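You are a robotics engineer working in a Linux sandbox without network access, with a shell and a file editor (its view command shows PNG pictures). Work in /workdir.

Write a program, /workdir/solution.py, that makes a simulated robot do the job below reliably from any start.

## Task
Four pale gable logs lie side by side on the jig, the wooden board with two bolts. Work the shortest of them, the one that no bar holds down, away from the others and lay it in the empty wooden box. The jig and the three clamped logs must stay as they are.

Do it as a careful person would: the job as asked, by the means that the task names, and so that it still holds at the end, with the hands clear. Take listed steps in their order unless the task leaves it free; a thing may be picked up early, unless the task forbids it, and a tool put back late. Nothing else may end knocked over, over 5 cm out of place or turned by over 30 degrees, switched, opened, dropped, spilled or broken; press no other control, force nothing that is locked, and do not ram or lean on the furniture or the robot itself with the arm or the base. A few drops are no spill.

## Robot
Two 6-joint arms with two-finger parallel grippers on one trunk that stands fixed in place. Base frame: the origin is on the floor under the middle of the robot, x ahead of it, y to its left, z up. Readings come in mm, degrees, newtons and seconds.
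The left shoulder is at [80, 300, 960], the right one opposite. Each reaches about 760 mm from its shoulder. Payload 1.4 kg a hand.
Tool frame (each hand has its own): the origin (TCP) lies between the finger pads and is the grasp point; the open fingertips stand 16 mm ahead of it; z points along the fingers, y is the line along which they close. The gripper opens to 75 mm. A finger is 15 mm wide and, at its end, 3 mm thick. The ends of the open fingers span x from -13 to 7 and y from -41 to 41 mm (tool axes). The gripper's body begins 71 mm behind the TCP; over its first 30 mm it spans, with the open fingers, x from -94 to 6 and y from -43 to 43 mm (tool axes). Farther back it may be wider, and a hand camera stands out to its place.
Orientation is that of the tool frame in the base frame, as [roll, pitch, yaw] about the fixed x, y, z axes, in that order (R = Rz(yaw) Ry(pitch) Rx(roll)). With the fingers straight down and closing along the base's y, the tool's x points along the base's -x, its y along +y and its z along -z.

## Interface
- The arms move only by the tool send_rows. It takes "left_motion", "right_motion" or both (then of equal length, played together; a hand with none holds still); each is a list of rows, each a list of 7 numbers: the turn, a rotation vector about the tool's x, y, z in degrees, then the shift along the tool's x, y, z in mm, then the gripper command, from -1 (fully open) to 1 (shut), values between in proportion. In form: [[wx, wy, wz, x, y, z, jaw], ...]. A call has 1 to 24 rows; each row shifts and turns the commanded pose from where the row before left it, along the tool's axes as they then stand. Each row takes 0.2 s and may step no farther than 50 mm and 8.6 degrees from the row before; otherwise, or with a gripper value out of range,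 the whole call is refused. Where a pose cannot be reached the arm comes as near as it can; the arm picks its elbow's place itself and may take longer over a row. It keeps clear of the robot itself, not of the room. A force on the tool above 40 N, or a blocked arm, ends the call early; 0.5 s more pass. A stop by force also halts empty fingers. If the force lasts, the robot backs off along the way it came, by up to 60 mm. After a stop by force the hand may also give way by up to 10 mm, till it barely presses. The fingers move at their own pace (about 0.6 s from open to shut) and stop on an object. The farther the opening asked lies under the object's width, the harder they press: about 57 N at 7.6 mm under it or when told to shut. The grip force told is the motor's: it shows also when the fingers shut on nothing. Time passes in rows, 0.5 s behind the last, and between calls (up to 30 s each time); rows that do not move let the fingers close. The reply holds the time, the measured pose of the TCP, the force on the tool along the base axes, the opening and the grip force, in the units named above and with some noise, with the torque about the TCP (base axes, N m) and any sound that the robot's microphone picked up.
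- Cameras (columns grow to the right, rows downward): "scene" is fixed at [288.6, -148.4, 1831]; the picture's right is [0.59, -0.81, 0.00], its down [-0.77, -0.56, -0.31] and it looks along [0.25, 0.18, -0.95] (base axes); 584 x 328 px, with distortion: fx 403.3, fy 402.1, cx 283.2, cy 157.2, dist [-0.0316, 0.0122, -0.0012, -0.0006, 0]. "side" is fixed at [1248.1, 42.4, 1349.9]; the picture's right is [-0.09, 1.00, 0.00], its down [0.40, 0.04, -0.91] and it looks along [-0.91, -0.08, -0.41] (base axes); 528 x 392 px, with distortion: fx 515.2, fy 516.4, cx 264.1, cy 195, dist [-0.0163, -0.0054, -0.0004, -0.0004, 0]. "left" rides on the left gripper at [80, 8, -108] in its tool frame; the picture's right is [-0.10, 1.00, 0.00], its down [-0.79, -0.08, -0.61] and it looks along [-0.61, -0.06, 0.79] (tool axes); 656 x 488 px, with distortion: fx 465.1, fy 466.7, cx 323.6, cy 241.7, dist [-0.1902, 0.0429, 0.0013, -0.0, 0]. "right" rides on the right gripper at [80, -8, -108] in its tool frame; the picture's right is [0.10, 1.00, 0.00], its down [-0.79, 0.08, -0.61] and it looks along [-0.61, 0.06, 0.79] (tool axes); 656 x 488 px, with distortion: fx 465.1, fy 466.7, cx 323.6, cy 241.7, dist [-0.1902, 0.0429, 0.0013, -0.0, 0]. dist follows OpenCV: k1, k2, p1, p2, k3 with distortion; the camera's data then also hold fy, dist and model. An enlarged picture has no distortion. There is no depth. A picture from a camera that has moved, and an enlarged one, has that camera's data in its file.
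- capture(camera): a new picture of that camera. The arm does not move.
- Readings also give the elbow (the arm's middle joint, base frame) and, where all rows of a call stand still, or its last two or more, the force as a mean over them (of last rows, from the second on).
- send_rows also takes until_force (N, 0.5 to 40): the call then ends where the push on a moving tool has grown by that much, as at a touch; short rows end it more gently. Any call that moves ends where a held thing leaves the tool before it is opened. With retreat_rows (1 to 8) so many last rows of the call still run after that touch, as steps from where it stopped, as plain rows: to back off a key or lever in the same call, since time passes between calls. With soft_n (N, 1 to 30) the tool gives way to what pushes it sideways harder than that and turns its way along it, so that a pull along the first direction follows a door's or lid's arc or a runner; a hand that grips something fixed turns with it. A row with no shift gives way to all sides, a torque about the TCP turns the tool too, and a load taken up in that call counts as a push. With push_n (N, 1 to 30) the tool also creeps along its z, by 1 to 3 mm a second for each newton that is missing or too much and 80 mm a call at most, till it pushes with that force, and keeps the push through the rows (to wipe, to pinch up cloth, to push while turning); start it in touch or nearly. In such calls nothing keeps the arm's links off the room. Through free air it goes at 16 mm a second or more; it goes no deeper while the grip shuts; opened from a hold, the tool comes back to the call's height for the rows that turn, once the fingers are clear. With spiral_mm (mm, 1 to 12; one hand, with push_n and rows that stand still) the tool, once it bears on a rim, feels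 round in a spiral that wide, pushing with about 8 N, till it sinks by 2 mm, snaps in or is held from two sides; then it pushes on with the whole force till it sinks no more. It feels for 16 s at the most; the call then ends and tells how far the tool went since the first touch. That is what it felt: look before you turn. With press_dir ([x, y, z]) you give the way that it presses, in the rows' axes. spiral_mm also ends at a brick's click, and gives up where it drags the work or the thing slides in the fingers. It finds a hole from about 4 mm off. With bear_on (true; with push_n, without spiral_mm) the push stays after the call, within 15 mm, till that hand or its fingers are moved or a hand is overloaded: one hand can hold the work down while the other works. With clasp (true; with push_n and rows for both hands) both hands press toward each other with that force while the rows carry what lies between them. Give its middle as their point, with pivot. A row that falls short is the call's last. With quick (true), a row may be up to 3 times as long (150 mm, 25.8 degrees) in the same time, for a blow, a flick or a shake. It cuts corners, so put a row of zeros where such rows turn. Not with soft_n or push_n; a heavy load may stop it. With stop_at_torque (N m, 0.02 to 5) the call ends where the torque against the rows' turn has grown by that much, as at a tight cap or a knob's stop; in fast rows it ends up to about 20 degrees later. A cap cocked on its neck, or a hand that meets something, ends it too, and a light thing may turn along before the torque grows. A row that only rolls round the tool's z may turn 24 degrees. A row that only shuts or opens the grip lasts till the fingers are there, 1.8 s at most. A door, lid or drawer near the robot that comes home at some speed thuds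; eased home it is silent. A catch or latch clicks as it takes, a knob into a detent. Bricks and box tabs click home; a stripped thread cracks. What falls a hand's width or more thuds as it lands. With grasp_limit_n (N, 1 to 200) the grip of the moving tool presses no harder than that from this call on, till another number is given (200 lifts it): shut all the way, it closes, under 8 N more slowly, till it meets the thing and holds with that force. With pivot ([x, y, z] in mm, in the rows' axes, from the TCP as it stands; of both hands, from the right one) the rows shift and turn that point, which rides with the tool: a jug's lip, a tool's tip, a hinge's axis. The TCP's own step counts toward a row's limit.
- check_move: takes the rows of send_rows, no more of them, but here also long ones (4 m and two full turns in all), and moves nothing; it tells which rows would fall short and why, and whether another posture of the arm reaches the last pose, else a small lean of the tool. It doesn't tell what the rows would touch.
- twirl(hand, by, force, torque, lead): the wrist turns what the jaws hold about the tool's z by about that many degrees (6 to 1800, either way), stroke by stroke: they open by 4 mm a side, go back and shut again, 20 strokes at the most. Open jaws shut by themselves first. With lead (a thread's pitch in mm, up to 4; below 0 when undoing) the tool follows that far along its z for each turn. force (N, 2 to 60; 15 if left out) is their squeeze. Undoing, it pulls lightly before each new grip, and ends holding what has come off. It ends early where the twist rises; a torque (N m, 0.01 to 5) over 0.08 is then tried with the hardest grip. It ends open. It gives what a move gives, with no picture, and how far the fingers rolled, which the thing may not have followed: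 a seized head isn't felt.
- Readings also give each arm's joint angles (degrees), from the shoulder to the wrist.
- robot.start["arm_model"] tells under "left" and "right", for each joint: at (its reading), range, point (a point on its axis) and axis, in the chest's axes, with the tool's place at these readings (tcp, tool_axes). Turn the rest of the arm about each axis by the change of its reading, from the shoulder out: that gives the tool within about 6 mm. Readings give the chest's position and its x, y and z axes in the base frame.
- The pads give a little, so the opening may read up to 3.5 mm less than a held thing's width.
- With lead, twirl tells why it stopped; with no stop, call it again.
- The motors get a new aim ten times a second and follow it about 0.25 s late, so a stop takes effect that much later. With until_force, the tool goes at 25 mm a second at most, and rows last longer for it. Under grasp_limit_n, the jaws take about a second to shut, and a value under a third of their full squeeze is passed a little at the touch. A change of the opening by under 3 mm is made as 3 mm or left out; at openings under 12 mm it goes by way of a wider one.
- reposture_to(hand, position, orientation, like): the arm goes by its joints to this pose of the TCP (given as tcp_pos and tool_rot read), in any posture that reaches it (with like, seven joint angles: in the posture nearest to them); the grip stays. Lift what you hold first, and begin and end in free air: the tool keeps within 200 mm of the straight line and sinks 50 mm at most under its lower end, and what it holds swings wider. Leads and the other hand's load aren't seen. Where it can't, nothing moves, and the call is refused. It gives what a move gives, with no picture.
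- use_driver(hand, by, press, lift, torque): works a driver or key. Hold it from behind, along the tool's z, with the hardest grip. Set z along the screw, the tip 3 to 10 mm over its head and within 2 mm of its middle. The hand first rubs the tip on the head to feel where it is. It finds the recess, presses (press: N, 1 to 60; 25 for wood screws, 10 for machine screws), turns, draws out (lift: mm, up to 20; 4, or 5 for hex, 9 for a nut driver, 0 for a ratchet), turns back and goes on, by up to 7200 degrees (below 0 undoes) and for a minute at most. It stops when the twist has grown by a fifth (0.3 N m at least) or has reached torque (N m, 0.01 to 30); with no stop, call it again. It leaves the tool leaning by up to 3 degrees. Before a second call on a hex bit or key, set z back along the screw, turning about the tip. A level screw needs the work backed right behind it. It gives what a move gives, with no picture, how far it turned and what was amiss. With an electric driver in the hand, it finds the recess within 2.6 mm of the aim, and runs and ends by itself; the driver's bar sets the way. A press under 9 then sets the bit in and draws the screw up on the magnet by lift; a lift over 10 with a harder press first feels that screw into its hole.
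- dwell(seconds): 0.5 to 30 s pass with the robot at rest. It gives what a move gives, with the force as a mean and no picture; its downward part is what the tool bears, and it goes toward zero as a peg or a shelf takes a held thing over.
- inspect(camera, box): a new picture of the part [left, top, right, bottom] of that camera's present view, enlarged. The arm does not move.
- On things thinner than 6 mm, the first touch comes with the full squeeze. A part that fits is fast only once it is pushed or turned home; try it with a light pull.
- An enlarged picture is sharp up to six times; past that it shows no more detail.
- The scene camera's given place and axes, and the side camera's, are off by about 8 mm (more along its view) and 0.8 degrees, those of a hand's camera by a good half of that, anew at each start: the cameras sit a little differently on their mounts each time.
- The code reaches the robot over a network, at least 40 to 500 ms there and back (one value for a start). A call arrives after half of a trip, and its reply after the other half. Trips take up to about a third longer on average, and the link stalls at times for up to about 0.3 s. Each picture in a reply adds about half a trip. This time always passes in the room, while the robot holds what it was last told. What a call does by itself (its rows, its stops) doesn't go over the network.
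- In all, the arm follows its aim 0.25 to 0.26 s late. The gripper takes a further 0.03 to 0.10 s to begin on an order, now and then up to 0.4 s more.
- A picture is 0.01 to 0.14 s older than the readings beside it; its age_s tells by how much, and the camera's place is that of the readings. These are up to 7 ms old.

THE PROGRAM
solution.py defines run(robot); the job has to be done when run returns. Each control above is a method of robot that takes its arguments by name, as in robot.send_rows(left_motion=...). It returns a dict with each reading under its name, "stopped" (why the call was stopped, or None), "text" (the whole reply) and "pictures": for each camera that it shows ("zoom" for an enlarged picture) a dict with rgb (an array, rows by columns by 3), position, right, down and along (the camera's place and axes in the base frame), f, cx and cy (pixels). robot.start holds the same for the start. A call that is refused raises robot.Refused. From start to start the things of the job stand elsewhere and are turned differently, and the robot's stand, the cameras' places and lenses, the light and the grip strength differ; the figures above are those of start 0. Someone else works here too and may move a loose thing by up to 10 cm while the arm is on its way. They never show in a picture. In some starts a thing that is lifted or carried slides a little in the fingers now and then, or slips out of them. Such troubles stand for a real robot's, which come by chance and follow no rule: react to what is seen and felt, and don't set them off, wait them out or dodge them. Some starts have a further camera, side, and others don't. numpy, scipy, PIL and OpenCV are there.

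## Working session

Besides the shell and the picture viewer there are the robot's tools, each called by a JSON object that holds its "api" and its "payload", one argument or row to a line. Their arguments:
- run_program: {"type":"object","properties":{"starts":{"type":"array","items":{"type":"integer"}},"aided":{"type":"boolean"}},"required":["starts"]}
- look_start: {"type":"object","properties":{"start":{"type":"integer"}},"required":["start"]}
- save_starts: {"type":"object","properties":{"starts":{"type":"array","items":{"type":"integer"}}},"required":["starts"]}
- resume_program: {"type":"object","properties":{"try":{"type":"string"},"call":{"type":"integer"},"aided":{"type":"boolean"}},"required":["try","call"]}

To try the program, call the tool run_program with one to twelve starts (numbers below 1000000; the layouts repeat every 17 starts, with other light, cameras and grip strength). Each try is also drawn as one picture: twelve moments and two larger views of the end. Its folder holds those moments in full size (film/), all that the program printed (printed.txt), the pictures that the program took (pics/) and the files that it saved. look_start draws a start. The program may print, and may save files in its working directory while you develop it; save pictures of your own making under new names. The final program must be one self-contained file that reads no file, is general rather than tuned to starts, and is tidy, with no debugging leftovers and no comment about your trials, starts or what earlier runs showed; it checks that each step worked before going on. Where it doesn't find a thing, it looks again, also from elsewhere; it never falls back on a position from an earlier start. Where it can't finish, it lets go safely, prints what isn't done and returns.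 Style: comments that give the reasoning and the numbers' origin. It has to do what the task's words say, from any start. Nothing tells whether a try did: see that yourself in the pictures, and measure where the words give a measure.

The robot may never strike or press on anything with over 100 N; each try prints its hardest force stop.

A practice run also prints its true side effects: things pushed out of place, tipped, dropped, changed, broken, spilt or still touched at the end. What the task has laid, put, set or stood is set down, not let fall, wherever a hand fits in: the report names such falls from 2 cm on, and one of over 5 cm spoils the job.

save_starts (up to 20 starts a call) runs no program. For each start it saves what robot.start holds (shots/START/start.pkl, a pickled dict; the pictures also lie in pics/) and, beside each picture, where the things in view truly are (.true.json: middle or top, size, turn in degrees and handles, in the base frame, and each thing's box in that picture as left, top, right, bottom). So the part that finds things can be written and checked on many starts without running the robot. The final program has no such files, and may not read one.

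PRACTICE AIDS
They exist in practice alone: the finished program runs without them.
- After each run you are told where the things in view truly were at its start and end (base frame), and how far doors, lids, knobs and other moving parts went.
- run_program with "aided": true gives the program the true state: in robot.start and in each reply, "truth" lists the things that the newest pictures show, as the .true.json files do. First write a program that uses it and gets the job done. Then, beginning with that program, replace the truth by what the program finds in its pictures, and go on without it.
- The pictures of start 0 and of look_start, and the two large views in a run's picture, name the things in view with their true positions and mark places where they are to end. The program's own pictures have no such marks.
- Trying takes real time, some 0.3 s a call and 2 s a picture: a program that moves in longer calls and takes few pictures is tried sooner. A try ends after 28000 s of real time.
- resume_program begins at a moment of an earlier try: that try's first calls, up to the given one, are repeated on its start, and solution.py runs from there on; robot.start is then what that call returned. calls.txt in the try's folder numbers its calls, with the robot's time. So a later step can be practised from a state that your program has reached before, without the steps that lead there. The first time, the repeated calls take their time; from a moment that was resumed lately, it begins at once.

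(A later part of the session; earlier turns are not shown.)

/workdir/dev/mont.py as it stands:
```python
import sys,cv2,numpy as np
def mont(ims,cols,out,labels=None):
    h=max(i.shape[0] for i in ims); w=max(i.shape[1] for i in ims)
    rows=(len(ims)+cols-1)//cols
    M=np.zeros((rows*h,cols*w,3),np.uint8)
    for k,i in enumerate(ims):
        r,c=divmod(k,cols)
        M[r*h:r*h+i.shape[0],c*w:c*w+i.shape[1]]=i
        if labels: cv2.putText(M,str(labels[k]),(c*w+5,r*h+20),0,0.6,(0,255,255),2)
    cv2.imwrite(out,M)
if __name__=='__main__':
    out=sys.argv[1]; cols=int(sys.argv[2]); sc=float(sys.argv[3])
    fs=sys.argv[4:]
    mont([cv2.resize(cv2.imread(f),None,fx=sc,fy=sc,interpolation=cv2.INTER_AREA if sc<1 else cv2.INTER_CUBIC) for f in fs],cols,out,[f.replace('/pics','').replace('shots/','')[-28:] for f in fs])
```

```bash
cd /workdir && cat src/40_arm.py src/50_bench.py
```

```text
# --------------------------------------------------------------------------- an arm
class Setback(Exception):
    """A step did not go as it should; the job takes stock and plans anew."""


# Measured by stepping the joints to and fro: friction holds each until its aim is this many
# degrees away (the shoulder more as the arm reaches out), which makes up to 9 mm at the tool.
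SLACK = np.array([0.22, 0.3, 0.3, 0.35, 0.33, 0.28])
SHOULDER_SLACK = np.array([0, 0.55, 0, 0, 0, 0])
STIFFNESS = np.array([80, 80, 80, 10, 10, 10]) * 1000.0  # N mm per radian, from the yield under a known push
ELBOW_LEAST = 33.0  # the elbow is straight at a reading of 14; near there small steps go astray
FULL_OPENING = 75.0


class Arm:
    """Moves one arm between poses in the room, and knows how far its readings are off."""

    def __init__(self, robot, side):
        self.robot, self.side = robot, side
        model = robot.start["arm_model"][side]
        chest = pose(robot.start["chest position"], np.array(robot.start["chest axes"]).T)
        ranges = np.array(model["range"], float)
        self.real = ranges[:, 1] > ranges[:, 0]  # the list holds a joint that this arm lacks
        self.low, self.high = (ranges[self.real] + [3, -3]).T
        self.low[2] = ELBOW_LEAST
        self.at = np.array(model["at"])[self.real]
        axes = np.array(model["axis"])[self.real] @ chest[:3, :3].T
        self.axes = axes / np.linalg.norm(axes, axis=1, keepdims=True)
        self.points = apply(chest, np.array(model["point"])[self.real])
        self.tool_at = chest @ pose(model["tcp"], Rotation.from_matrix(np.array(model["tool_axes"]).T).as_matrix())
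        self.error = np.eye(4)  # true minus read position, and the turn from read to true axes
        self.jaw = -1.0
        self.given_mount = self.true_mount = None
        self.note(robot.start)
        self.aim, self.aim_joints = self.reading, self.joints  # what the arm was last told

    def note(self, reply):
        self.joints = np.array(reply[self.side + "_joint angles"])[self.real]
        axes = Rotation.from_euler("xyz", reply[self.side + "_tool_rot"], degrees=True).as_matrix()
        self.reading = pose(reply[self.side + "_tcp_pos"], axes)
        self.width = reply[self.side + "_width"]

    @property
    def tool(self):
        """Where the tool is in the room, as well as that is known."""
        return pose(self.reading[:3, 3] + self.error[:3, 3], self.error[:3, :3] @ self.reading[:3, :3])

    @tool.setter
    def tool(self, T):
        self.error = pose(T[:3, 3] - self.reading[:3, 3], T[:3, :3] @ self.reading[:3, :3].T)

    def as_read(self, T):
        return pose(T[..., :3, 3] - self.error[:3, 3], self.error[:3, :3].T @ T[..., :3, :3])

    def forward(self, joints):
        """The tool's pose at these joint angles, and its Jacobian (turn above shift, per radian)."""
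        T, axes, points = pose(np.zeros(joints.shape[:-1] + (3,))), [], []
        for axis, point, angle in zip(self.axes, self.points, np.radians(joints - self.at).T):
            axes.append(T[..., :3, :3] @ axis)
            points.append(T[..., :3, :3] @ point + T[..., :3, 3])
            R = turn(angle[..., None] * axis)
            T = T @ pose(point - R @ point, R)
        T = T @ self.tool_at
        return T, np.stack([np.concatenate([a, np.cross(a, T[..., :3, 3] - p)], -1) for a, p in zip(axes, points)], -1)

    def solve(self, T, joints):
        """Joint angles within the limits that come nearest to T, and by how much they miss it
        (mm plus degrees). Where it is out of reach, the axes give way rather than the position."""
        weights = np.array([25, 25, 25, 1, 1, 1.0])
        for _ in range(9):
            now, J = self.forward(joints)
            miss = np.concatenate([rotvec_of(T[..., :3, :3] @ np.swapaxes(now[..., :3, :3], -1, -2)),
                                   T[..., :3, 3] - now[..., :3, 3]], -1)
            J = np.swapaxes(J, -1, -2) * weights
            urge = (J @ (weights * miss)[..., None])[..., 0]
            for _ in range(2):  # a joint that is driven against its limit drops out
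                step = np.linalg.solve(J @ np.swapaxes(J, -1, -2) + 10 * np.eye(6), urge[..., None])[..., 0]
                free = ~(((joints <= self.low) & (step < 0)) | ((joints >= self.high) & (step > 0)))
                J, urge = J * free[..., None], urge * free
            step /= np.maximum(np.abs(step).max(-1, keepdims=True) / 0.6, 1)
            joints = np.clip(joints + np.degrees(step), self.low, self.high)
        return joints, np.linalg.norm(miss[..., 3:], axis=-1) + np.degrees(np.linalg.norm(miss[..., :3], axis=-1))

    def strain(self, poses):
        """By how many degrees the tool's axes would have to give way 15 mm beyond and above each pose."""
        poses = shifted(poses, self.error[:3, 3] * [-1, -1, 0])
        out = (poses[:, :3, 3] - self.points[0]) * [1, 1, 0]
        beyond = shifted(poses, 15 * (out / np.linalg.norm(out, axis=1, keepdims=True) + UP))
        return self.solve(beyond, np.tile(self.at, (len(poses), 1)))[1]

    def send(self, aims):
        """Sends the poses as rows, each a step from the one before."""
        steps = inv([self.aim, *aims[:-1]]) @ aims
        rows = [[*map(float, np.degrees(rotvec_of(S[:3, :3]))), *map(float, S[:3, 3]), self.jaw] for S in steps]
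        for i in range(0, len(rows), 24):
            reply = self.robot.send_rows(**{self.side + "_motion": rows[i:i + 24]})
            self.note(reply)
            if reply["stopped"]:
                self.aim, self.aim_joints = self.reading, self.joints
                raise Setback(f"the {self.side} arm was stopped: {reply['stopped']}")
        self.aim = aims[-1]

    def move(self, *targets, step=30.0, press=0.0):
        """Straight from target to target, a step per row (0.2 s), each joint's aim leading by its
        slack. With press, the joints aim further by what they yield under an upward force, so
        the tool bears straight down; in free air it would sink that many mm (about 6 a newton)."""
        joints, here, aims = self.joints, self.reading, [self.aim]
        lead = np.clip(self.aim_joints - joints, -2 * SLACK - SHOULDER_SLACK, 2 * SLACK + SHOULDER_SLACK)
        for target in map(self.as_read, targets):
            for T in between(here, target, step, 5.0):
                before, joints = joints, self.solve(T, joints)[0]
                way = np.sign(joints - before) * (np.abs(joints - before) > 0.08)
                slack = SLACK + SHOULDER_SLACK * abs(np.sin(np.radians(joints[1])))
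                lead = np.where((way != 0) & (way * lead < slack), way * slack, lead)
                levers = self.forward(joints)[1][5]
                give = -press * np.degrees(levers / STIFFNESS) / (levers ** 2 / STIFFNESS).sum()
                aim_joints = np.clip(joints + lead + give, self.low - 2, self.high + 2)
                aims.extend(between(aims[-1], self.forward(aim_joints)[0], 48.0, 8.0))  # a row's limits
            here = target
        self.send(np.array(aims[1:]))
        self.aim_joints = aim_joints

    def settle(self, target, across, height, step=10.0):
        """Moves until the readings agree with the target within so many mm across and in height."""
        for tries_left in range(5, -1, -1):
            miss = (self.tool - target)[:3, 3]
            if np.hypot(*miss[:2]) < across and abs(miss[2]) < height or not tries_left:
                return miss
            self.move(target, step=step)

    def open_to(self, width):
        """Sets the opening (0 shuts). The row lasts until the fingers are there."""
        self.jaw = float(1 - 2 * width / FULL_OPENING)
        self.send(np.array([self.aim] * 2))

    def calibrate(self):
        """The camera sits some millimetres off its given place. The open fingers show how far."""
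        photo = Photo(self.robot.capture(camera=self.side)["pictures"][self.side])
        photo.camera = self.given_mount = self.true_mount = inv(self.reading) @ photo.camera
        F, share = fit(photo, OpenFingers(self.width), np.eye(4), [(photo.camera[:3, 3], 0.45, 5.0)], tries=4000)
        if share > 0.4:
            self.true_mount = inv(F) @ self.given_mount
        return share > 0.4

    def photo(self):
        photo = Photo(self.robot.capture(camera=self.side)["pictures"][self.side])
        self.reading = photo.camera @ inv(self.given_mount)
        photo.camera = self.tool @ self.true_mount
        mask_fingers(photo, self.tool, self.width)
        return photo


# --------------------------------------------------------------------------- planning
# Choices are rated by their margins. A margin of 10 is about what the hand may be off after a
# close look; 20 is ample.
OPENING = 40.0  # leaves 10 mm on each side of the log
# The wrist can't point straight down this far out, so the hand leans along the log. Beyond
# 38 degrees its camera would come too near the bench.
LEANS = np.array([12, 19, 25, 30, 34, 38.0])
HALF_TURN = flat([0, 0, 0], 180)


def soft_min(*margins):
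    """The least of the margins, smoothed so that widening any tight one pays."""
    return -4 * np.log(sum(np.exp(-np.clip(m, -60, 36) / 4) for m in margins))


def hand_at(tip):
    """For each lean, the tool's pose in the log's axes that has the fingertips at this point."""
    axes = pointing(0, LEANS)
    return pose(tip - axes @ TIP, axes)


def level_poses(xs, ys, yaws, z=0.0):
    x, y, yaw = grid(xs, ys, yaws).T
    return flat(np.c_[x, y, np.full(len(x), z)], yaw)


def ring(radius):
    return radius * about(2, np.arange(0, 360, 30))[:, :, 0]


class Bench:
    """Where the things stand, and what room that leaves for the hands."""

    def __init__(self):
        self.jig = self.box = self.log = None
        self.log_shape = LOGS[0]
        self.front = None  # a pose on the bench's front edge, with x running onto the bench
        self.overview = None

    def things(self, but=None):
        return [(shape, T) for shape, T in ((JIG, self.jig), (BOX, self.box)) if T is not None and shape is not but]

    def gap(self, points, sideways=False):
        return np.minimum.reduce([shape.gap(T, points, sideways) for shape, T in self.things()])

    def ground(self, points):
        """The height of whatever is uppermost at each point's x and y."""
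        foot = points.reshape(-1, 3) * [1, 1, 0] + BENCH_Z * UP
        part = np.minimum.reduce([shape.cast(T, foot + 100 * UP, foot) for shape, T in self.things()])
        return (BENCH_Z + 100 * (1 - np.minimum(part, 1))).reshape(points.shape[:-1])

    def resting(self, shape, T):
        """How the log comes to rest at T's place and yaw: with its middle as low as it can be."""
        level = flat(T[:3, 3] * [1, 1, 0], yaw_of(T))
        under = grid(np.linspace(-49, 49, 15), [-4, 4], [0])
        slopes = grid(np.linspace(-0.7, 0.7, 141), np.linspace(-0.1, 0.1, 21))
        heights = (self.ground(apply(level, under)) - slopes @ under[:, :2].T).max(1)
        best = np.argmin(heights + 0.5 * np.abs(slopes).sum(1))
        pitch, roll = np.degrees(np.arctan(slopes[best]))
        return level @ pose(heights[best] * UP, about(1, -pitch) @ about(0, roll)) @ pose(shape.size * UP / 2)

    def log_points(self, height=0.0):
        """The log's outline, at a height above its middle."""
        return grid(np.linspace(-0.5, 0.5, 9), [-0.5, 0.5], [0]) * self.log_shape.size + height * UP

    def log_gap(self, logs):
        return self.gap(apply(logs, self.log_points()), sideways=True).min(-1)

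    def front_margin(self, logs):
        """The log lies safely with its middle 20 mm in from the edge, even if one end juts out a little."""
        inward = apply(inv(self.front) @ logs, self.log_points())[..., 0]
        return np.minimum(inward.mean(-1) - 20, inward.min(-1) + 25)

    def borne(self, logs, x, radius):
        """Which part of a ring under the log, x along it, lies on what bears the log."""
        points = apply(logs, ring(radius) + [x, 0, -self.log_shape.size[2] / 2])
        return (np.abs(points[..., 2] - self.ground(points)) < 3).mean(-1)

    def log_in_box(self):
        local = apply(inv(self.box) @ self.log, self.log_points())
        return (np.abs(local[:, :2]) < BOX_INSIDE / 2 + 3).all() and local[:, 2].max() < 30

    def support(self):
        """The jig or the box, if the log lies on it."""
        return [(shape, T) for shape, T in self.things() if shape.gap(T, apply(self.log, self.log_points())).min() < 12]

    def grips(self):
        """Tool poses in the log's axes, the tips 1.5 mm above what it lies on. The log weighs
        some 15 g, so it can as well be held off its middle, where that helps the reach."""
        return np.concatenate([hand_at([x, 0, 1.5 - self.log_shape.size[2] / 2]) for x in (4, -18, 24)])

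    def ease(self, arm, tools, width=OPENING):
        """The margin that the hand has at each pose: to the things, the bench and the end of its reach."""
        margins = 26 - 2.5 * arm.strain(tools.reshape(-1, 4, 4)).reshape(tools.shape[:-2])
        near = margins > -5
        tips = self.gap(apply(tools[near], fingertips(width)), sideways=True).min(-1)
        points = apply(tools[near], hand_points(width))
        # A turn of the hand that the camera misses counts for more the farther out a point is.
        doubts = 0.45 + np.linalg.norm(hand_points(width), axis=1) / 250
        rest = (np.minimum(self.gap(points), points[..., 2] - BENCH_Z) / doubts).min(-1)
        margins[near] = soft_min(margins[near], 2.2 * tips, rest)
        return margins

    def places_in_box(self):
        z = 5 + self.log_shape.size[2] / 2
        logs = self.box @ level_poses(np.arange(-84, 85, 12), np.arange(-36, 37, 9), np.arange(0, 360, 10), z)
        logs = logs[(np.abs(apply(inv(self.box) @ logs, self.log_points())[..., :2]) < BOX_INSIDE / 2 - 4).all((1, 2))]
        return logs, self.log_gap(logs)

    def places_on_bench(self):
        """Places where one hand could leave the log for the other: midway between the shoulders,
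        clear of the things and the front edge, and where the overview shows bare bench."""
        z = BENCH_Z + self.log_shape.size[2] / 2
        logs = level_poses(np.arange(420, 660, 12), np.arange(-200, 201, 16), np.arange(-96, 97, 12), z)
        points = apply(logs, self.log_points())
        margin = np.minimum(self.log_gap(logs), self.front_margin(logs))
        free = (margin > 4) & (self.ground(points).max(-1) < BENCH_Z + 1)
        looks = self.overview.wood[self.overview.cells(self.overview.project(points[free]))]
        # Wood lying there differs from the bench by 1 or more on this scale, shadows by a third.
        return logs[free], np.minimum(margin[free], 45 * (1.2 - np.ptp(looks, axis=-1)))

    def options(self, arm, grips, places):
        """The margin of laying the log at each place (rows) from each grip (columns)."""
        logs, margins = places
        return soft_min(self.ease(arm, logs[:, None] @ grips), margins[:, None])

    def destinations(self, arm, other, grips):
        """For each grip, the best place to lay the log, and its rating: in the box where this arm
        has a fair margin there, else where the other arm can take over and does better."""
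        in_box = self.places_in_box()
        logs, rating = in_box[0], self.options(arm, grips, in_box)
        if rating.max() < 14:
            on_bench = self.places_on_bench()
            onward = self.options(other, self.grips(), in_box).max(0)
            onward = np.maximum(*(np.minimum(self.ease(other, (on_bench[0] @ end)[:, None] @ self.grips()), onward + 4)
                                  for end in (np.eye(4), HALF_TURN))).max(1)
            relay = soft_min(self.options(arm, grips, on_bench), onward[:, None])
            logs, rating = np.concatenate([logs, on_bench[0]]), np.concatenate([rating, relay - 2])
        return logs[rating.argmax(0)], rating.max(0)

    def picks(self, arms, logs):
        """The margins for gripping the log at these poses: [arm, end, pose, lean]."""
        return np.array([[self.ease(arm, (logs @ end)[:, None] @ self.grips()) for end in (np.eye(4), HALF_TURN)]
                         for arm in arms])

    def plan_drag(self, arms):
        """The arm, the pose of its shut fingertips on the log (log's axes) and the shift that
        frees the log's sides best without pushing anything or drawing it over an edge."""
        shifts = np.concatenate([r * about(2, np.arange(0, 360, 5))[:, :, 0] for r in (35, 56)])
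        gaps = self.log_gap(self.log @ pose(shifts * np.array([0.2, 0.5, 1])[:, None, None])).min(0)
        shifts = shifts[gaps > self.log_gap(self.log) - 1]
        if not len(shifts):
            raise Setback("the log is hemmed in")
        ends = self.log @ pose(shifts)
        rating = soft_min(self.picks(arms, ends).max((0, 1, 3)), self.front_margin(ends))
        shift = shifts[np.argmax(rating + 40 * self.borne(ends, 0, 9))]
        way = self.log @ pose([0 * shift, shift / 2, shift])
        # Pressed where it overhangs, the log would tip.
        x = max((0, 20, -20), key=lambda x: self.borne(way, x, 18).min())
        top = self.log_shape.size[2] / 2
        presses = np.concatenate([hand_at([x, 0, top]), HALF_TURN @ hand_at([-x, 0, top])])
        margins = np.array([self.ease(arm, way[:, None] @ presses, 0).min(0) for arm in arms])
        arm, press = np.unravel_index(margins.argmax(), margins.shape)
        if margins.max() < 0:
            raise Setback("no hand can get at the log")
        return arms[arm], presses[press], self.log[:3, :3] @ shift
```

```bash
cd /workdir && cat src/60_eyes.py src/70_job.py; cat dev/patch.py dev/build.sh dev/sum.py
```

```text
# --------------------------------------------------------------------------- finding the things
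WORK_X, WORK_Y = (400, 850), (-520, 520)  # the part of the bench that is searched: what the arms reach
PARKS = {side: pose([310, sign * 370, 990], pointing(sign * 10, 10)) for side, sign in (("left", 1), ("right", -1))}


def travel(bench, arm, goal, load=()):
    """Up, across and down to the goal, no higher than it takes to clear the things by 25 mm."""
    points = np.concatenate([hand_points(arm.width), fingertips(arm.width), np.reshape(load, (-1, 3))])
    lowest = max(arm.tool[2, 3], goal[2, 3])
    for height in np.arange(lowest, max(lowest + 1, BENCH_Z + 140), 8):
        A, B = (shifted(T, (height - T[2, 3]) * UP) for T in (arm.tool, goal))
        if len(bench.things()) == 2 and bench.gap(apply(between(A, B, 10, 5), points)).min() > 25:
            break
    arm.move(A, B, goal)


class Eyes:
    """Finds the things with the fixed cameras, and with the hands' where those fail."""

    def __init__(self, robot, arms, bench):
        self.robot, self.arms, self.bench = robot, arms, bench
        self.fixed = {name: Photo(robot.start["pictures"][name])
                      for name in ("scene", "side") if name in robot.start["pictures"]}

    def zoom(self, name, points, border):
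        """An enlarged picture of the points and a border (mm) around them, or None if out of view."""
        whole = self.fixed[name]
        at = whole.project(np.concatenate([points + d for d in ring(border)]))
        low, high = np.clip([at.min(0), at.max(0)], 0, whole.size).astype(int)
        if (high - low).min() < 12:
            return None
        return Photo(self.robot.inspect(camera=name, box=[*map(int, low), *map(int, high)])["pictures"]["zoom"])

    def overviews(self, target):
        """Whole pictures, with the fixed camera's name if it is one. The hands look down on
        the target and on the bench before them, from 140 mm above it."""
        for name in self.fixed:
            yield Photo(self.robot.capture(camera=name)["pictures"][name]), name
        for spot in [target, [600, 200, 0], [600, -200, 0], [560, 0, 0]]:
            for arm in sorted(self.arms, key=lambda arm: np.linalg.norm(arm.points[0] - spot))[:1]:
                out = (spot - arm.points[0]) * [1, 1, 0]
                reach = np.linalg.norm(out)
                place = arm.points[0] * [1, 1, 0] + out / reach * np.clip(reach - 110, 300, 480) + (BENCH_Z + 140) * UP
                travel(self.bench, arm, pose(place, pointing(np.degrees(np.arctan2(out[1], out[0])), 5)))
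                photo = arm.photo()
                travel(self.bench, arm, PARKS[arm.side])
                yield photo, None

    def anchor(self, photo, name, shape, T):
        """Corrects the picture's camera by a thing whose place is known."""
        # The data sheet's errors of the fixed cameras, and those of the arms' readings.
        spread = (0.8, 8) if name else (3, 12)
        seen, share = fit(photo, shape, T, [(photo.camera[:3, 3], *spread)], self.bench.things(but=shape), 6000)
        if share > 0.5 and len(photo.samples(shape, seen)[0]) > 100:
            photo.camera = T @ inv(seen) @ photo.camera
            return True
        return False

    def check(self, photo, name, shape, rest, guess):
        """Fits the jig or the box near a guess: its share of edges, and its pose on the bench."""
        if name:
            photo = self.zoom(name, apply(guess, shape.top[0]), 25)
        if photo is None:
            return 0.0, guess
        tilt = 0.8 if name else 3
        T, share = fit(photo, shape, guess, [(guess[:3, 3], [tilt, tilt, 2], 9)], self.bench.things(but=shape), 8000)
        T = T @ inv(rest)
        return share, flat([*T[:2, 3], BENCH_Z], yaw_of(T)) @ rest

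    def find(self, shape, rest, last, called):
        """True fits put about 0.8 of the edges on the picture's, chance ones under 0.45."""
        best = (0.0, None) if last is None else self.check(None, "scene", shape, rest, last)
        if best[0] > 0.65:
            return best[1]
        poses = level_poses(np.arange(*WORK_X, 11), np.arange(*WORK_Y, 11), np.arange(0, 360, 6), BENCH_Z) @ rest
        for photo, name in self.overviews(np.array([600, 0, 0]) if last is None else last[:3, 3]):
            for guess in search(photo, shape, poses, 4 if name else 12, 6):
                best = max(best, self.check(photo, name, shape, rest, guess), key=lambda found: found[0])
                if best[0] > 0.65:
                    break
            if best[0] > 0.5:
                return best[1]
        raise Setback(f"the {called} was not found")

    def find_box(self):
        self.bench.box = self.find(BOX, np.eye(4), self.bench.box, "box")

    def find_front(self):
        """The bench's front edge: of the long lines before the jig the last, since those of
        drawers and floor lie farther out. Failing that, the bench is trusted only under the jig."""
        bench = self.bench
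        photo = bench.overview = Photo(self.robot.capture(camera="scene")["pictures"]["scene"])
        nearest = apply(bench.jig, JIG.top[0])[:, 0].min()
        lines = level_poses(np.arange(nearest - 220, nearest - 30, 2), [0], np.arange(-12, 12, 0.4), BENCH_Z)
        shares = photo.rate(along_edges(np.array([[[0, -400, 0], [0, 400, 0]]]), 10), lines, 1.5)
        clear = lines[shares > max(0.85 * shares.max(), 0.4)]
        bench.front = clear[clear[:, 0, 3].argmax()] if len(clear) else flat([nearest, 0, BENCH_Z], 0)

    def log_in(self, photo, name, near, radius):
        """The best fit of the log within a radius of a pose: its score, shape and pose."""
        bench = self.bench
        for shape, T in sorted(bench.things(), key=lambda thing: thing[0].gap(thing[1], near[None, :3, 3])[0]):
            if self.anchor(photo, name, shape, T):
                break
        photo.disregard(bench.things())
        guesses = [bench.resting(LOGS[0], T) for T in self.log_guesses(photo, near, radius, 4)] + [near]
        best = 0.0, None, None
        for shape, guess in itertools.product(LOGS, guesses):
            T, _ = fit(photo, shape, bench.resting(shape, guess), [(guess[:3, 3], [0.5, 0.5, 1.5], [2, 2, 0.5])],
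                       bench.things(), 300)
            best = max(best, (log_score(photo, bench, shape, T), shape, T), key=lambda found: found[0])
        return best

    def log_guesses(self, photo, near, radius, count):
        spots = grid(np.arange(*WORK_X, 4.0), np.arange(*WORK_Y, 4.0), [BENCH_Z])
        spots = spots[photo.sees(spots) & (np.linalg.norm((spots - near[:3, 3])[:, :2], axis=1) < radius)]
        spots[:, 2] = self.bench.ground(spots) + 7
        poses = flat(spots[:, None], np.arange(0, 180, 6)).reshape(-1, 4, 4)
        tolerance = max(2.0, 3.2 * photo.f / distance(photo.camera, near))  # 3.2 mm: half a step and half a turn
        return search(photo, LOGS[0], poses, tolerance, count)

    def find_log(self):
        """Looks where the log should be, and then wherever a camera shows something like it."""
        bench = self.bench
        near = bench.jig @ LOG_IN_ROW if bench.log is None else bench.log

        def looks():
            yield self.zoom("scene", near[None, :3, 3], 130), "scene", near, 70
            for photo, name in self.overviews(near[:3, 3]):
                if name is None:
                    yield photo, None, near, 400
                    continue
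                yield self.zoom(name, near[None, :3, 3], 170), name, near, 170
                photo.disregard(bench.things())
                for guess in self.log_guesses(photo, near, 400, 4):
                    yield self.zoom(name, guess[None, :3, 3], 130), name, guess, 30

        for photo, *where in looks():
            score, shape, T = self.log_in(photo, *where) if photo else (0, None, None)
            if score > 0.6:
                bench.log_shape, bench.log = shape, bench.resting(shape, T)
                return
        raise Setback("the log was not found")

    def survey(self):
        bench = self.bench
        bench.jig = self.find(JIG, JIG_REST, bench.jig, "jig")
        self.find_box()
        if bench.front is None:
            self.find_front()
        self.find_log()


def log_score(photo, bench, shape, T):
    """How well the outline of the log's top shows. Other things have long parallel edges too,
    so the short ends weigh nearly as much as the sides, and enough of both must be in sight."""
    at, along = along_edges(shape.upper, 1.5)
    _, _, miss, trust, shows = (part[0] for part in photo.match((at, along), T[None]))
    for other, where in bench.things():
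        shows = shows & ~other.hides(where, photo.camera[:3, 3], apply(T, at))
    tolerance = max(1.5, photo.f / distance(photo.camera, T))  # the edges are rounded by about 1 mm
    weight = np.where(np.abs(along[:, 0]) > 0.5, 1.0, 3.5) * shows
    found = trust / (1 + (np.linalg.norm(miss, axis=1) / tolerance) ** 4)
    return (weight * found).sum() / max(weight.sum(), 0.6 * len(at) * 1.35)


# --------------------------------------------------------------------------- the job
def backed(T, mm):
    """The tool drawn back along its fingers; what they aim at stays in the camera's view."""
    return T @ pose([0, 0, -mm])


class Job:
    def __init__(self, robot):
        self.arms = [Arm(robot, "left"), Arm(robot, "right")]
        self.bench = Bench()
        self.eyes = Eyes(robot, self.arms, self.bench)
        self.grip = None  # while the log is held: the arm, and its tool's pose in the log's axes
        self.place = None

    def other(self, arm):
        return self.arms[arm is self.arms[0]]

    def holding(self):
        """Whether the log is still between the fingers; they read up to 3.5 mm less than its width."""
        return self.grip is not None and 9 < self.grip[0].width < 23

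    def rise(self, arm, mm):
        arm.move(shifted(arm.tool, mm * UP), step=8)

    def clear_hands(self):
        """Takes the empty hands out of the fixed cameras' way, and opens them."""
        for arm in self.arms:
            if distance(arm.tool, PARKS[arm.side]) > 30:
                if arm.tool[2, 3] < BENCH_Z + 40:
                    self.rise(arm, 40)
                travel(self.bench, arm, PARKS[arm.side])
            if arm.width < FULL_OPENING - 3:
                arm.open_to(FULL_OPENING)
            if arm.true_mount is None:
                arm.calibrate()

    def sight(self, arm, photo, shape, T, spread, least):
        """Corrects where the hand is by a thing in its picture, if so many of its edges fit."""
        seen, share = fit(photo, shape, T, [(arm.tool[:3, 3], *spread)], self.bench.things(but=shape))
        if share < least:
            return False
        correction = T @ inv(seen)
        arm.tool, photo.camera = correction @ arm.tool, correction @ photo.camera
        return True

    def approach(self, arm, aim):
        """Brings the hand to 22 mm before a pose given in the log's axes. The readings are off by
        some degrees and millimetres that change with the posture, so it looks three times on
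        the way in; this also tells if someone has moved the log."""
        bench = self.bench
        travel(bench, arm, backed(bench.log @ aim, 90))
        for back, spread in ((90, (3, 13)), (48, (1.5, 5)), (22, (1, 3))):
            arm.settle(backed(bench.log @ aim, back), 2 + back / 10, 3 + back / 10)
            photo = arm.photo()
            if any(self.sight(arm, photo, shape, T, spread, 0.35) for shape, T in bench.support()):
                seen, share = fit(photo, bench.log_shape, bench.log, [(bench.log[:3, 3], 1, [2, 2, 1])],
                                  bench.things(), 2000)
                bench.log, found = seen, share > 0.35
            else:
                found = self.sight(arm, photo, bench.log_shape, bench.log, spread, 0.35)
            if not found:
                raise Setback("the log is not where it was seen")
        arm.settle(backed(bench.log @ aim, 22), 3, 6)

    def drag(self):
        """Draws the log away from its neighbours with the shut fingertips on its top. Their rubber
        holds better on the log than the log does on the board, so a light push is enough."""
        arm, press, shift = self.bench.plan_drag(self.arms)
        arm.open_to(0)
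        self.approach(arm, press)
        target = self.bench.log @ press
        arm.settle(shifted(target, 4 * UP), 2.5, 5, step=5)
        arm.move(target, step=2, press=8)
        arm.move(target, press=22)
        if abs(arm.tool[2, 3] - target[2, 3]) > 9:
            raise Setback("the fingertips did not land on the log")
        # The soft arm and the play in its wrist take up about 16 mm before the log follows.
        arm.move(shifted(target, shift * (1 + 16 / np.linalg.norm(shift))), step=3, press=22)
        self.bench.log = shifted(self.bench.log, shift)
        self.rise(arm, 35)

    def plan_pick(self):
        """The arm, grip and destination with the widest margin, or None if the fingers have no room."""
        bench, plans = self.bench, []
        for arm, picks in zip(self.arms, bench.picks(self.arms, bench.log[None])[:, :, 0]):
            if picks.max() > 5:
                places, ratings = bench.destinations(arm, self.other(arm), bench.grips())
                totals = np.where(picks > 5, soft_min(picks, ratings), -np.inf)
                end, i = np.unravel_index(totals.argmax(), totals.shape)
                plans.append((totals.max(), arm, end, bench.grips()[i], places[i]))
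        return max(plans, key=lambda plan: plan[0])[1:] if plans else None

    def pick(self, arm, end, grip, place):
        bench = self.bench
        if end:
            bench.log = bench.log @ HALF_TURN
        arm.open_to(OPENING)
        self.approach(arm, grip)
        arm.move(backed(bench.log @ grip, 6), step=5)
        if arm.settle(bench.log @ grip, 3, 2.5, step=4)[2] > 7:
            raise Setback("the fingers did not get down beside the log")
        arm.open_to(0)
        self.grip, self.place = (arm, grip), place
        if not self.holding():
            raise Setback("the fingers missed the log")
        self.rise(arm, 30)

    def look_at_load(self, arm, photo):
        """Finds how the log sits in the fingers: it may have slid along itself or swung between them."""
        if not self.holding():
            raise Setback("the log slipped out of the fingers")
        grip, camera = self.grip[1], photo.camera
        photo.camera = grip @ arm.true_mount
        seen, share = fit(photo, self.bench.log_shape, np.eye(4), [(grip[:3, 3], [3, 6, 2], [8, 1, 3])], tries=6000)
        photo.camera = camera
        if share > 0.35:
            self.grip = arm, inv(seen) @ grip
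        return self.grip[1]

    def deliver(self):
        """Carries the log to its place, looks again from above it, and sets it down."""
        bench, arm = self.bench, self.grip[0]
        grip = self.look_at_load(arm, arm.photo())
        into_box = BOX.gap(bench.box, self.place[None, :3, 3])[0] < 12
        load = apply(inv(grip), bench.log_points(-bench.log_shape.size[2] / 2))
        travel(bench, arm, shifted(self.place @ grip, (80 if into_box else 30) * UP), load)
        for height, spread in ((80, (3, 12)), (30, (1.5, 4))) if into_box else ((30, (2, 6)),):
            arm.settle(shifted(self.place @ grip, height * UP), 4, 4 + height / 15)
            photo = arm.photo()
            grip = self.look_at_load(arm, photo)
            if into_box and not self.sight(arm, photo, BOX, bench.box, spread, 0.35):
                raise Setback("the box is not where it was seen")
            arm.settle(shifted(self.place @ grip, height * UP), 4, 4 + height / 15)
        self.set_down(arm, self.place @ grip)

    def set_down(self, arm, target):
        """Lowers the log until something bears it, and only then lets go."""
        arm.settle(shifted(target, 10 * UP), 3, 6, step=5)
        for _ in range(3):
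            arm.move(target, step=3, press=14)
            sunk = target[2, 3] - arm.tool[2, 3]
            if sunk < 6:
                break
            target = shifted(target, -sunk * UP)
        self.bench.log = self.place
        self.grip = None
        arm.open_to(OPENING - 4)
        self.rise(arm, 40)

    def step(self):
        """Does what is due as things stand; true once the log is seen in the box with the hands away."""
        if self.holding():
            self.deliver()
            return False
        self.grip = None
        self.clear_hands()
        self.eyes.survey()
        if self.bench.log_in_box():
            return True
        plan = self.plan_pick()
        if plan:
            self.pick(*plan)
        else:
            self.drag()
        return False


def run(robot):
    job = Job(robot)
    for _ in range(10):
        try:
            if job.step():
                print("The shortest log lies in the box.")
                return
        except (Setback, robot.Refused) as setback:
            print("Setback:", setback)
    print("Not done: the shortest log is not in the box.")


# ======== development logging ========
import time as _time
np.set_printoptions(precision=1, suppress=True, linewidth=200)
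_N = [0]; _R = [None]
def L(*a):
    with open("log.txt", "a") as f: print(*a, file=f)
def show(T): return f"{T[:3,3]} {Rotation.from_matrix(T[:3,:3]).as_euler('xyz',degrees=True)}"
def _name(shape): return {id(JIG):'JIG',id(BOX):'BOX',id(LOGS[0]):'LOG',id(LOGS[1]):'LOGe'}.get(id(shape),'FING')
def draw(ph,items):
    im=np.ascontiguousarray(ph.rgb[...,::-1]).copy()
    for sh,T,oth in items:
        s=ph.samples(sh,T,oth,400)
        if not len(s[0]): continue
        _,_,miss,_,_=ph.match(s,T[None])
        for (x,y),m in zip(ph.project(apply(T,s[0])),np.linalg.norm(miss[0],axis=1)):
            cv2.circle(im,(int(x*16),int(y*16)),16,(0,200,0) if m<2 else (0,0,255),-1,cv2.LINE_AA,4)
    return im
_fit = fit
def fit(photo, shape, T, sources, others=(), tries=20000):
    F, share = _fit(photo, shape, T, sources, others, tries)
    if tries > 300:
        _N[0] += 1
        L(f"  fit#{_N[0]} {_name(shape)} {share:.2f} d", (F-T)[:3,3], np.degrees(rotvec_of(F[:3,:3]@T[:3,:3].T)))
        im=draw(photo,[(shape,F,others)]); cv2.putText(im,f"#{_N[0]} {_name(shape)} {share:.2f}",(5,im.shape[0]-8),0,.7,(0,255,255),2)
        cv2.imwrite(f"f{_N[0]:03d}.jpg", im)
    return F, share
def _wrap(cls, name, after=None):
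    old = getattr(cls, name)
    def new(self, *a, **k):
        if not after: L(f"{name} t={_time.process_time():.0f}")
        try: r = old(self, *a, **k)
        except Setback as e:
            L("!!", name, e); raise
        if after: after(self, r, *a, **k)
        return r
    setattr(cls, name, new)
def _moved(self, r, *t, **k):
    L(f"    {self.side[0]} move to", t[-1][:3,3], "err", (self.tool-t[-1])[:3,3], np.degrees(rotvec_of(self.tool[:3,:3]@t[-1][:3,:3].T)), "q", self.joints, "lead", self.aim_joints-self.joints, "w", self.width, k.get("press",""))
def _sent(self, r, w): L(f"    {self.side[0]} open_to", w, self.tool[:3,3], "w", self.width)
def _login(self, r, photo, *a):
    _N[0] += 1
    L(f"  log_in#{_N[0]} {a[0]} r={a[2]} score {r[0]:.2f}", _name(r[1]), show(r[2]) if r[1] else None)
    if r[1]:
        im=draw(photo,[(r[1],r[2],self.bench.things())]); cv2.putText(im,f"#{_N[0]} log_in {r[0]:.2f}",(5,im.shape[0]-8),0,.7,(0,255,255),2); cv2.imwrite(f"f{_N[0]:03d}.jpg", im)
_wrap(Arm,'move',_moved); _wrap(Arm,'open_to',_sent); _wrap(Eyes,'log_in',_login)
_wrap(Eyes,'survey',lambda s,r: L("SURVEY jig",show(s.bench.jig),"box",show(s.bench.box),"log",show(s.bench.log),"in jig",show(inv(s.bench.jig)@s.bench.log),"front",show(s.bench.front)))
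_wrap(Job,'sight',lambda s,r,arm,*a,**k: L("  sight",r,"error",show(arm.error)))
_wrap(Job,'plan_pick',lambda s,r: L("PLAN",r and (r[0].side,r[1],show(r[2]),show(r[3]))))
_wrap(Bench,'plan_drag',lambda s,r,*a: L("DRAG",r[0].side,show(r[1]),r[2]))
_wrap(Bench,'destinations',lambda s,r,arm,*a: L("  dest",arm.side,r[1].max().round(1)))
for _m in ('drag','pick','deliver','set_down','clear_hands'): _wrap(Job,_m)
#!/bin/bash
cd /workdir; cat src/[0-9]*.py > solution.py
[ "$1" = dev ] && cat dev/patch.py >> solution.py
python -c "import ast;ast.parse(open('solution.py').read())" && wc -l solution.py
import sys,glob,re
for d in sorted(sum([glob.glob('/workdir/runs/'+a+'*') for a in sys.argv[1:]],[])):
    print('==',d.split('/')[-1], '|'.join(l.strip() for l in open(d+'/printed.txt')))
    fits={}
    for l in open(d+'/log.txt'):
        m=re.match(r'  (fit|log_in)#(\d+) (\w+) (?:r=\d+ score )?([\d.]+)',l)
        if m: fits.setdefault(m[3],[]).append(m[4][1:]); continue
        if l.startswith('SURVEY'): print('   ',' '.join(k+':'+''.join(v) for k,v in fits.items())); fits={}; print('   S',re.sub(r'\s+',' ',l[6:]).strip()[:400])
        elif l.startswith(('PLAN','DRAG','!!','  dest')): print('  ',re.sub(r'\s+',' ',l).replace("np.int64",'').strip())
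    print('   ',' '.join(k+':'+''.join(v) for k,v in fits.items()))
```

```bash
cd /workdir && ls runs runs/009_start7 | head -120; cat runs/009_start7/log.txt | head -80 | cut -c1-260
```

```text
runs:
002_start0
003_start0
004_start0
005_start1
005_start10
005_start13
005_start15
005_start4
005_start5
006_start0
007_start1
007_start10
007_start4
008_start1
008_start4
009_start1
009_start10
009_start14
009_start2
009_start3
009_start5
009_start7

runs/009_start7:
calls.txt
f001.jpg
f002.jpg
f003.jpg
f004.jpg
f005.jpg
f006.jpg
f007.jpg
f008.jpg
f009.jpg
f010.jpg
f011.jpg
f012.jpg
f013.jpg
f014.jpg
f015.jpg
f016.jpg
f017.jpg
f018.jpg
f019.jpg
f020.jpg
f021.jpg
f022.jpg
f023.jpg
f024.jpg
f025.jpg
f026.jpg
f027.jpg
f028.jpg
f029.jpg
f030.jpg
f031.jpg
f032.jpg
f033.jpg
f034.jpg
f035.jpg
f036.jpg
f037.jpg
f038.jpg
f039.jpg
f040.jpg
f041.jpg
f042.jpg
f043.jpg
f044.jpg
f045.jpg
f046.jpg
f047.jpg
f048.jpg
f049.jpg
f050.jpg
f051.jpg
f052.jpg
f053.jpg
f054.jpg
f055.jpg
f056.jpg
f057.jpg
f058.jpg
f059.jpg
f060.jpg
f061.jpg
f062.jpg
f063.jpg
f064.jpg
film
film.png
log.txt
pics
printed.txt
solution.py
clear_hands t=1
    l move to [399.1 297.6 925.3] err [-1.4 -0.1 -2. ] [-0.1  0.5 -0. ] q [ 0.3 25.1 86.7 68.2 89.6 -0.3] lead [-0.  -0.8 -0.5  0.3  0.1 -0. ] w 75.0 
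    l move to [310. 370. 990.] err [-0.3  1.5  1. ] [-0.  -0.   0.1] q [-15.7  -2.3 103.5  68.9  89.   -5.5] lead [ 0.1 -0.6  0.5 -0.6 -0.3 -0.1] w 75.0 
  fit#1 FING 0.72 d [-5.7  4.1  4.5] [ 0.1  0.  -0.1]
    r move to [ 399.  -303.9  924.5] err [-1.2 -0.2 -2.2] [-0.1  0.4 -0. ] q [-0.3 25.1 87.  67.9 90.7 -0.3] lead [-0.  -0.8 -0.6  0.4 -0.1 -0. ] w 75.0 
    r move to [ 310. -370.  990.] err [ 0.1  0.  -0.2] [-0.  -0.2  0.3] q [-15.3  -2.6 104.   68.4  89.   -5.6] lead [-0.3 -0.3  0.  -0.  -0.3  0. ] w 75.0 
  fit#2 FING 0.87 d [ 3.6 -0.7 -2.2] [-0.1  0.  -0.1]
  fit#3 JIG 0.68 d [-2.3 -0.9  3.1] [-0.4  0.  -0.2]
  fit#4 BOX 0.66 d [-0.4 -8.7  6.2] [-0.5 -0.3  0. ]
  fit#5 JIG 0.67 d [-0.4  0.4  5. ] [-0.  -0.1  0.1]
  log_in#6 scene r=70 score 0.76 LOG [580.8 212.5 886.9] [  4.   -2.3 -59.4]
SURVEY jig [663.2 271.8 886.4] [ 0.  -4.5  0.4] box [623.5 -67.3 870. ] [ 0.   0.  -0.7] log [580.3 212.5 886.9] [  4.   -2.3 -59.4] in jig [-83.1 -58.7   7. ] [  0.1  -0.  -59.7] front [477.   0. 870.] [0. 0. 0.]
PLAN None
drag t=8
DRAG left [15.1  0.  22.4] [180.  34. 180.] [  0.7 -56.   -0. ]
    l open_to 0 [309.  371.5 990.2] w 0.0
    l move to [554.5 242.7 982.1] err [-0.6 -0.1  7.7] [-0.  -0.9  0.1] q [  1.2  34.4  60.7  59.9  61.9 -53.1] lead [ 0.1  0.3  0.3 -0.4 -0.5 -0.4] w 0.0 
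  fit#7 JIG 0.59 d [11.2  2.6 16.1] [-1.8 -3.7 -1. ]
  sight True error [-4.8 -7.5 -9.5] [1.9 3.7 1. ]
  fit#8 LOG 0.67 d [1.1 0.2 0.1] [-0.2  0.1  0.6]
    l move to [570.4 222.8 948.4] err [ 0.6 -1.1  0. ] [-0.   0.  -0.1] q [  2.   36.6  65.8  49.1  60.2 -51.9] lead [ 0.1  0.4  0.6 -0.4 -0.4  0.3] w 0.0 
  fit#9 JIG 0.59 d [ 0.4 -0.1  0.6] [-0.1 -0.1 -0.1]
  sight True error [ -5.   -7.6 -10.1] [2.  3.8 1.1]
  fit#10 LOG 0.69 d [0.3 0.  0.2] [0.1 0.1 0.2]
    l move to [580.  210.3 927.7] err [-1.2  0.4 -0.6] [0.2 0.2 0. ] q [  3.4  38.9  66.7  45.4  61.1 -50.3] lead [ 0.2  0.7  0.5 -0.6  0.2  0.4] w 0.0 
  fit#11 JIG 0.57 d [ 0.1 -0.7 -0.8] [-0.1  0.  -0.1]
  sight True error [-5.  -7.1 -9.5] [2.  3.7 1.2]
  fit#12 LOG 0.72 d [-1.   0.4  0.5] [ 0.2 -0.  -0.9]
    l move to [586.5 200.1 914.5] err [-0.3  0.8 -0.5] [-0.1 -0.   0.3] q [  4.4  41.1  66.2  43.2  61.2 -49.9] lead [ 0.4  0.9 -0.7 -0.2  0.3  0.2] w 0.0 
    l move to [586.5 200.1 910.5] err [ 0.   0.8 -0. ] [0.  0.2 0.1] q [  4.5  41.5  66.2  43.   61.3 -50.1] lead [ 0.4  1.3  1.   0.1  0.6 -0.3] w 0.0 8
    l move to [586.5 200.1 910.5] err [-0.6  1.1 -0.1] [ 0.5 -0.1  0.1] q [  4.6  41.1  67.1  42.4  61.8 -50.1] lead [ 0.4  1.   1.   1.9  1.  -0.2] w 0.0 22
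    l move to [587.4 128.1 910.4] err [ -8.4  10.6 -15.3] [2.6 2.8 1.3] q [ 12.6  44.3  64.1  42.1  67.7 -42.2] lead [ 0.6  1.7 -0.2 -0.2 -0.8  0.4] w 0.0 22
    l move to [579.1 138.7 930.1] err [-0.7 -3.2  3.5] [-0.6 -0.2 -0.1] q [ 12.8  43.8  56.4  49.8  67.3 -41.9] lead [ 0.3  1.  -0.3  0.5 -0.2  0.1] w 0.0 
clear_hands t=11
    l move to [310. 370. 990.] err [-0.4  0.2 -0.1] [ 0.2 -0.2 -0.3] q [-18.3  -3.8 103.1  67.7  85.4  -9. ] lead [-0.3 -0.3 -0.1  0.6  0.2  0.6] w 0.0 
    l open_to 75.0 [307.9 370.1 989.5] w 74.8
  fit#13 JIG 0.70 d [ 0.2 -0.3  4.1] [-0.4  0.   0.1]
  fit#14 BOX 0.66 d [ 0.2 -0.2  6.7] [-0.6 -0.3  0. ]
  fit#15 JIG 0.70 d [-0.4  0.2  4.9] [-0.  -0.1  0.1]
  log_in#16 scene r=70 score 0.81 LOG [579.8 207.8 886.7] [ -4.    2.3 119.6]
SURVEY jig [663.5 271.4 886.4] [-0.  -4.5  0.4] box [623.7 -67.5 870. ] [ 0.   0.  -0.7] log [579.2 207.8 886.8] [ -4.    2.3 119.6] in jig [-84.4 -63.    7. ] [ -0.1   0.1 119.3] front [477.   0. 870.] [0. 0. 0.]
PLAN None
drag t=13
DRAG left [-15.1   0.   22.4] [180.  34.  -0.] [  4.6 -55.8   0.4]
    l open_to 0 [307.7 370.2 989.4] w 0.0
    l move to [554.  238.4 982. ] err [-1.3 -0.2  8.8] [ 0.  -0.8  0. ] q [ -0.1  32.5  62.8  57.3  58.6 -55.8] lead [ 0.2  0.3  0.5 -0.7 -0.4 -0.3] w 0.0 
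  fit#17 JIG 0.65 d [-0.7  1.3  0.9] [ 0.2 -0.1  0. ]
  sight True error [ -4.2  -8.1 -10. ] [1.9 3.9 1.2]
  fit#18 LOG 0.62 d [ 1.5  0.7 -0. ] [0.  0.1 0. ]
    l move to [569.9 218.7 948.3] err [-0.7  1.3 -0.5] [ 0.2 -0.5  0. ] q [  2.2  35.8  67.2  48.6  60.  -53.6] lead [ 0.3  1.3 -0.9  0.5  0.2  0.5] w 0.0 
  fit#19 JIG 0.58 d [-0.1 -0.6 -1.4] [-0.1  0.1  0.1]
  sight True error [-4.3 -7.5 -8.9] [2.  3.7 1.1]
  fit#20 LOG 0.63 d [-0.2 -0.3  0.6] [0.3 0.2 0.1]
    l move to [578.8 205.5 928. ] err [-1.6 -0.6 -2.7] [ 0.2  0.2 -0. ] q [  4.1  39.1  66.8  45.8  61.  -51.6] lead [ 0.1  1.3 -1.3 -0.   0.2  0.5] w 0.0 
  fit#21 JIG 0.57 d [ 0.9 -0.8  0.3] [-0.2 -0.  -0.1]
  sight True error [-5.  -6.9 -9.4] [2.2 3.8 1.2]
  fit#22 LOG 0.69 d [-1.1  0.9  0.8] [ 0.1 -0.  -0.2]
    l move to [585.2 195.8 915. ] err [-0.9  1.2 -2.7] [0.2 0.3 0.2] q [  5.   41.6  65.6  44.2  61.5 -50.7] lead [ 0.3  0.9 -0.8 -0.4  0.1  0.4] w 0.0 
    l move to [585.2 195.8 911. ] err [-1.1  0.7  0.7] [ 0.1 -0.1  0.1] q [  5.   41.1  66.7  43.1  61.3 -50.7] lead [ 0.4  0.2  0.2  0.6 -0.   0.5] w 0.0 8
    l move to [585.2 195.8 911. ] err [-1.3  0.9 -1. ] [0.1 0.  0.2] q [  5.   41.2  66.8  43.   61.5 -50.6] lead [0.4 2.3 0.  2.8 0.7 0.5] w 0.0 22
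    l move to [591.  124.1 911.4] err [ -6.7   9.1 -16. ] [2.1 2.5 1.2] q [ 13.   46.   61.1  43.2  67.2 -42.8] lead [ 0.7  1.8 -0.5  0.6 -0.4  0.5] w 0.0 22
    l move to [584.4 133.2 930.4] err [-1.4 -1.6  1.1] [-0.4 -0.1 -0. ] q [ 13.1  45.5  53.9  50.6  66.9 -42.5] lead [ 0.3  1.3 -1.4  1.2 -0.1  0.2] w 0.0 
clear_hands t=15
    l move to [310. 370. 990.] err [-1.   1.1 -2.4] [ 0.1 -0.1  0.3] q [-18.6  -3.8 103.6  67.2  85.3  -8.7] lead [ 0.  -0.4 -0.6  1.1  0.2  0.3] w 0.0 
    l open_to 75.0 [308.9 371.2 987.5] w 75.0
  fit#23 JIG 0.70 d [-0.1 -0.1  4.2] [-0.4  0.   0. ]
  fit#24 BOX 0.66 d [0.  0.  6.6] [-0.6 -0.3 -0. ]
  fit#25 JIG 0.70 d [-0.4  0.3  5.1] [-0.1 -0.1  0.1]
  log_in#26 scene r=70 score 0.75 LOG [568.8 197.6 885.7] [ -5.8   4.5 131.7]
SURVEY jig [663.4 271.3 886.4] [ 0.  -4.5  0.5] box [623.7 -67.4 870. ] [ 0.   0.  -0.7] log [567.6 197.9 884.9] [ -5.7   8.5 131.7] in jig [-96.2 -72.6   6.1] [ -2.3   5.6 131.6] front [477.   0. 870.] [0. 0. 0.]
  dest left 18.4
PLAN ('left', np.int64(1), '[-22.9   0.    9.9] [180.  34. 180.]', '[540.  56. 877.] [0. 0. 0.]')
pick t=22
    l open_to 40.0 [308.7 371.1 987.5] w 40.0
    l move to [504.9 255.8 957.2] err [1.3 1.  2.1] [-0.  -0.5 -0.1] q [ -3.   13.7 100.4  27.9  58.9 -43.5] lead [ 0.4  0.6  0.3 -0.1 -0.1 -0.1] w 40.0 
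  fit#27 JIG 0.55 d [-0.5  0.9  2.3] [ 0.8 -0.3 -0.5]
  sight True error [ -4.   -8.1 -10.6] [1.3 4.1 1.6]
  fit#28 LOG 0.52 d [ 1.7 -0.6  1. ] [ 0.7  0.3 -0.6]
    l move to [528.7 236.2 928.2] err [-1.6 -0.8 -1.7] [-0.   0.1 -0. ] q [  0.5  19.7  99.3  22.9  61.9 -42.3] lead [ 0.3  0.8 -0.9  0.   0.3  0.2] w 40.0 
  fit#29 JIG 0.55 d [-0.3 -0.3 -0.6] [-0.3  0.3  0.2]
```

View /workdir/start0/pics/000_scene.png

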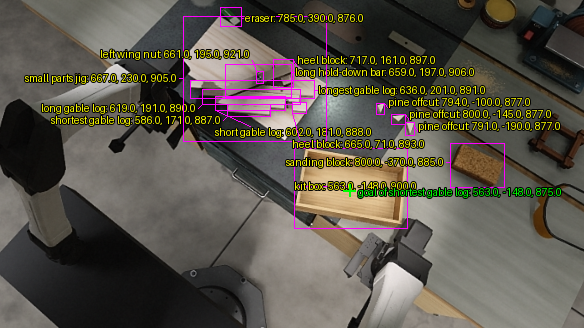

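```bash
cd /workdir && python dev/mont.py dev/m1.png 2 1.0 runs/009_start7/f011.jpg runs/009_start7/f012.jpg runs/009_start7/f016.jpg runs/009_start7/f026.jpg; cat runs/009_start7/calls.txt | head -40 | cut -c1-220; ls runs/009_start7/film
```

```text
1 2.4 s send_rows
2 4.7 s send_rows
3 4.8 s capture
4 7.1 s send_rows
5 9.5 s send_rows
6 9.6 s capture
7 10.3 s capture
8 12.4 s inspect
9 13.0 s capture
10 15.0 s inspect
11 15.6 s capture
12 16.0 s inspect
13 18.5 s send_rows
14 22.6 s send_rows
15 22.7 s capture
16 25.2 s send_rows
17 25.4 s capture
18 27.4 s send_rows
19 27.5 s capture
20 29.7 s send_rows
21 30.8 s send_rows
22 31.7 s send_rows
23 37.2 s send_rows
24 38.0 s send_rows
25 39.7 s send_rows
26 44.0 s send_rows
27 45.4 s send_rows
28 45.6 s inspect
29 46.2 s inspect
30 46.8 s inspect
31 49.4 s send_rows
32 53.7 s send_rows
33 53.8 s capture
34 56.2 s send_rows
35 56.3 s capture
36 58.3 s send_rows
37 58.5 s capture
38 60.6 s send_rows
39 61.5 s send_rows
40 62.3 s send_rows
00_0s.png
01_13s.png
02_30s.png
03_49s.png
04_68s.png
05_90s.png
06_115s.png
07_137s.png
08_165s.png
09_194s.png
10_231s.png
11_265s.png
```

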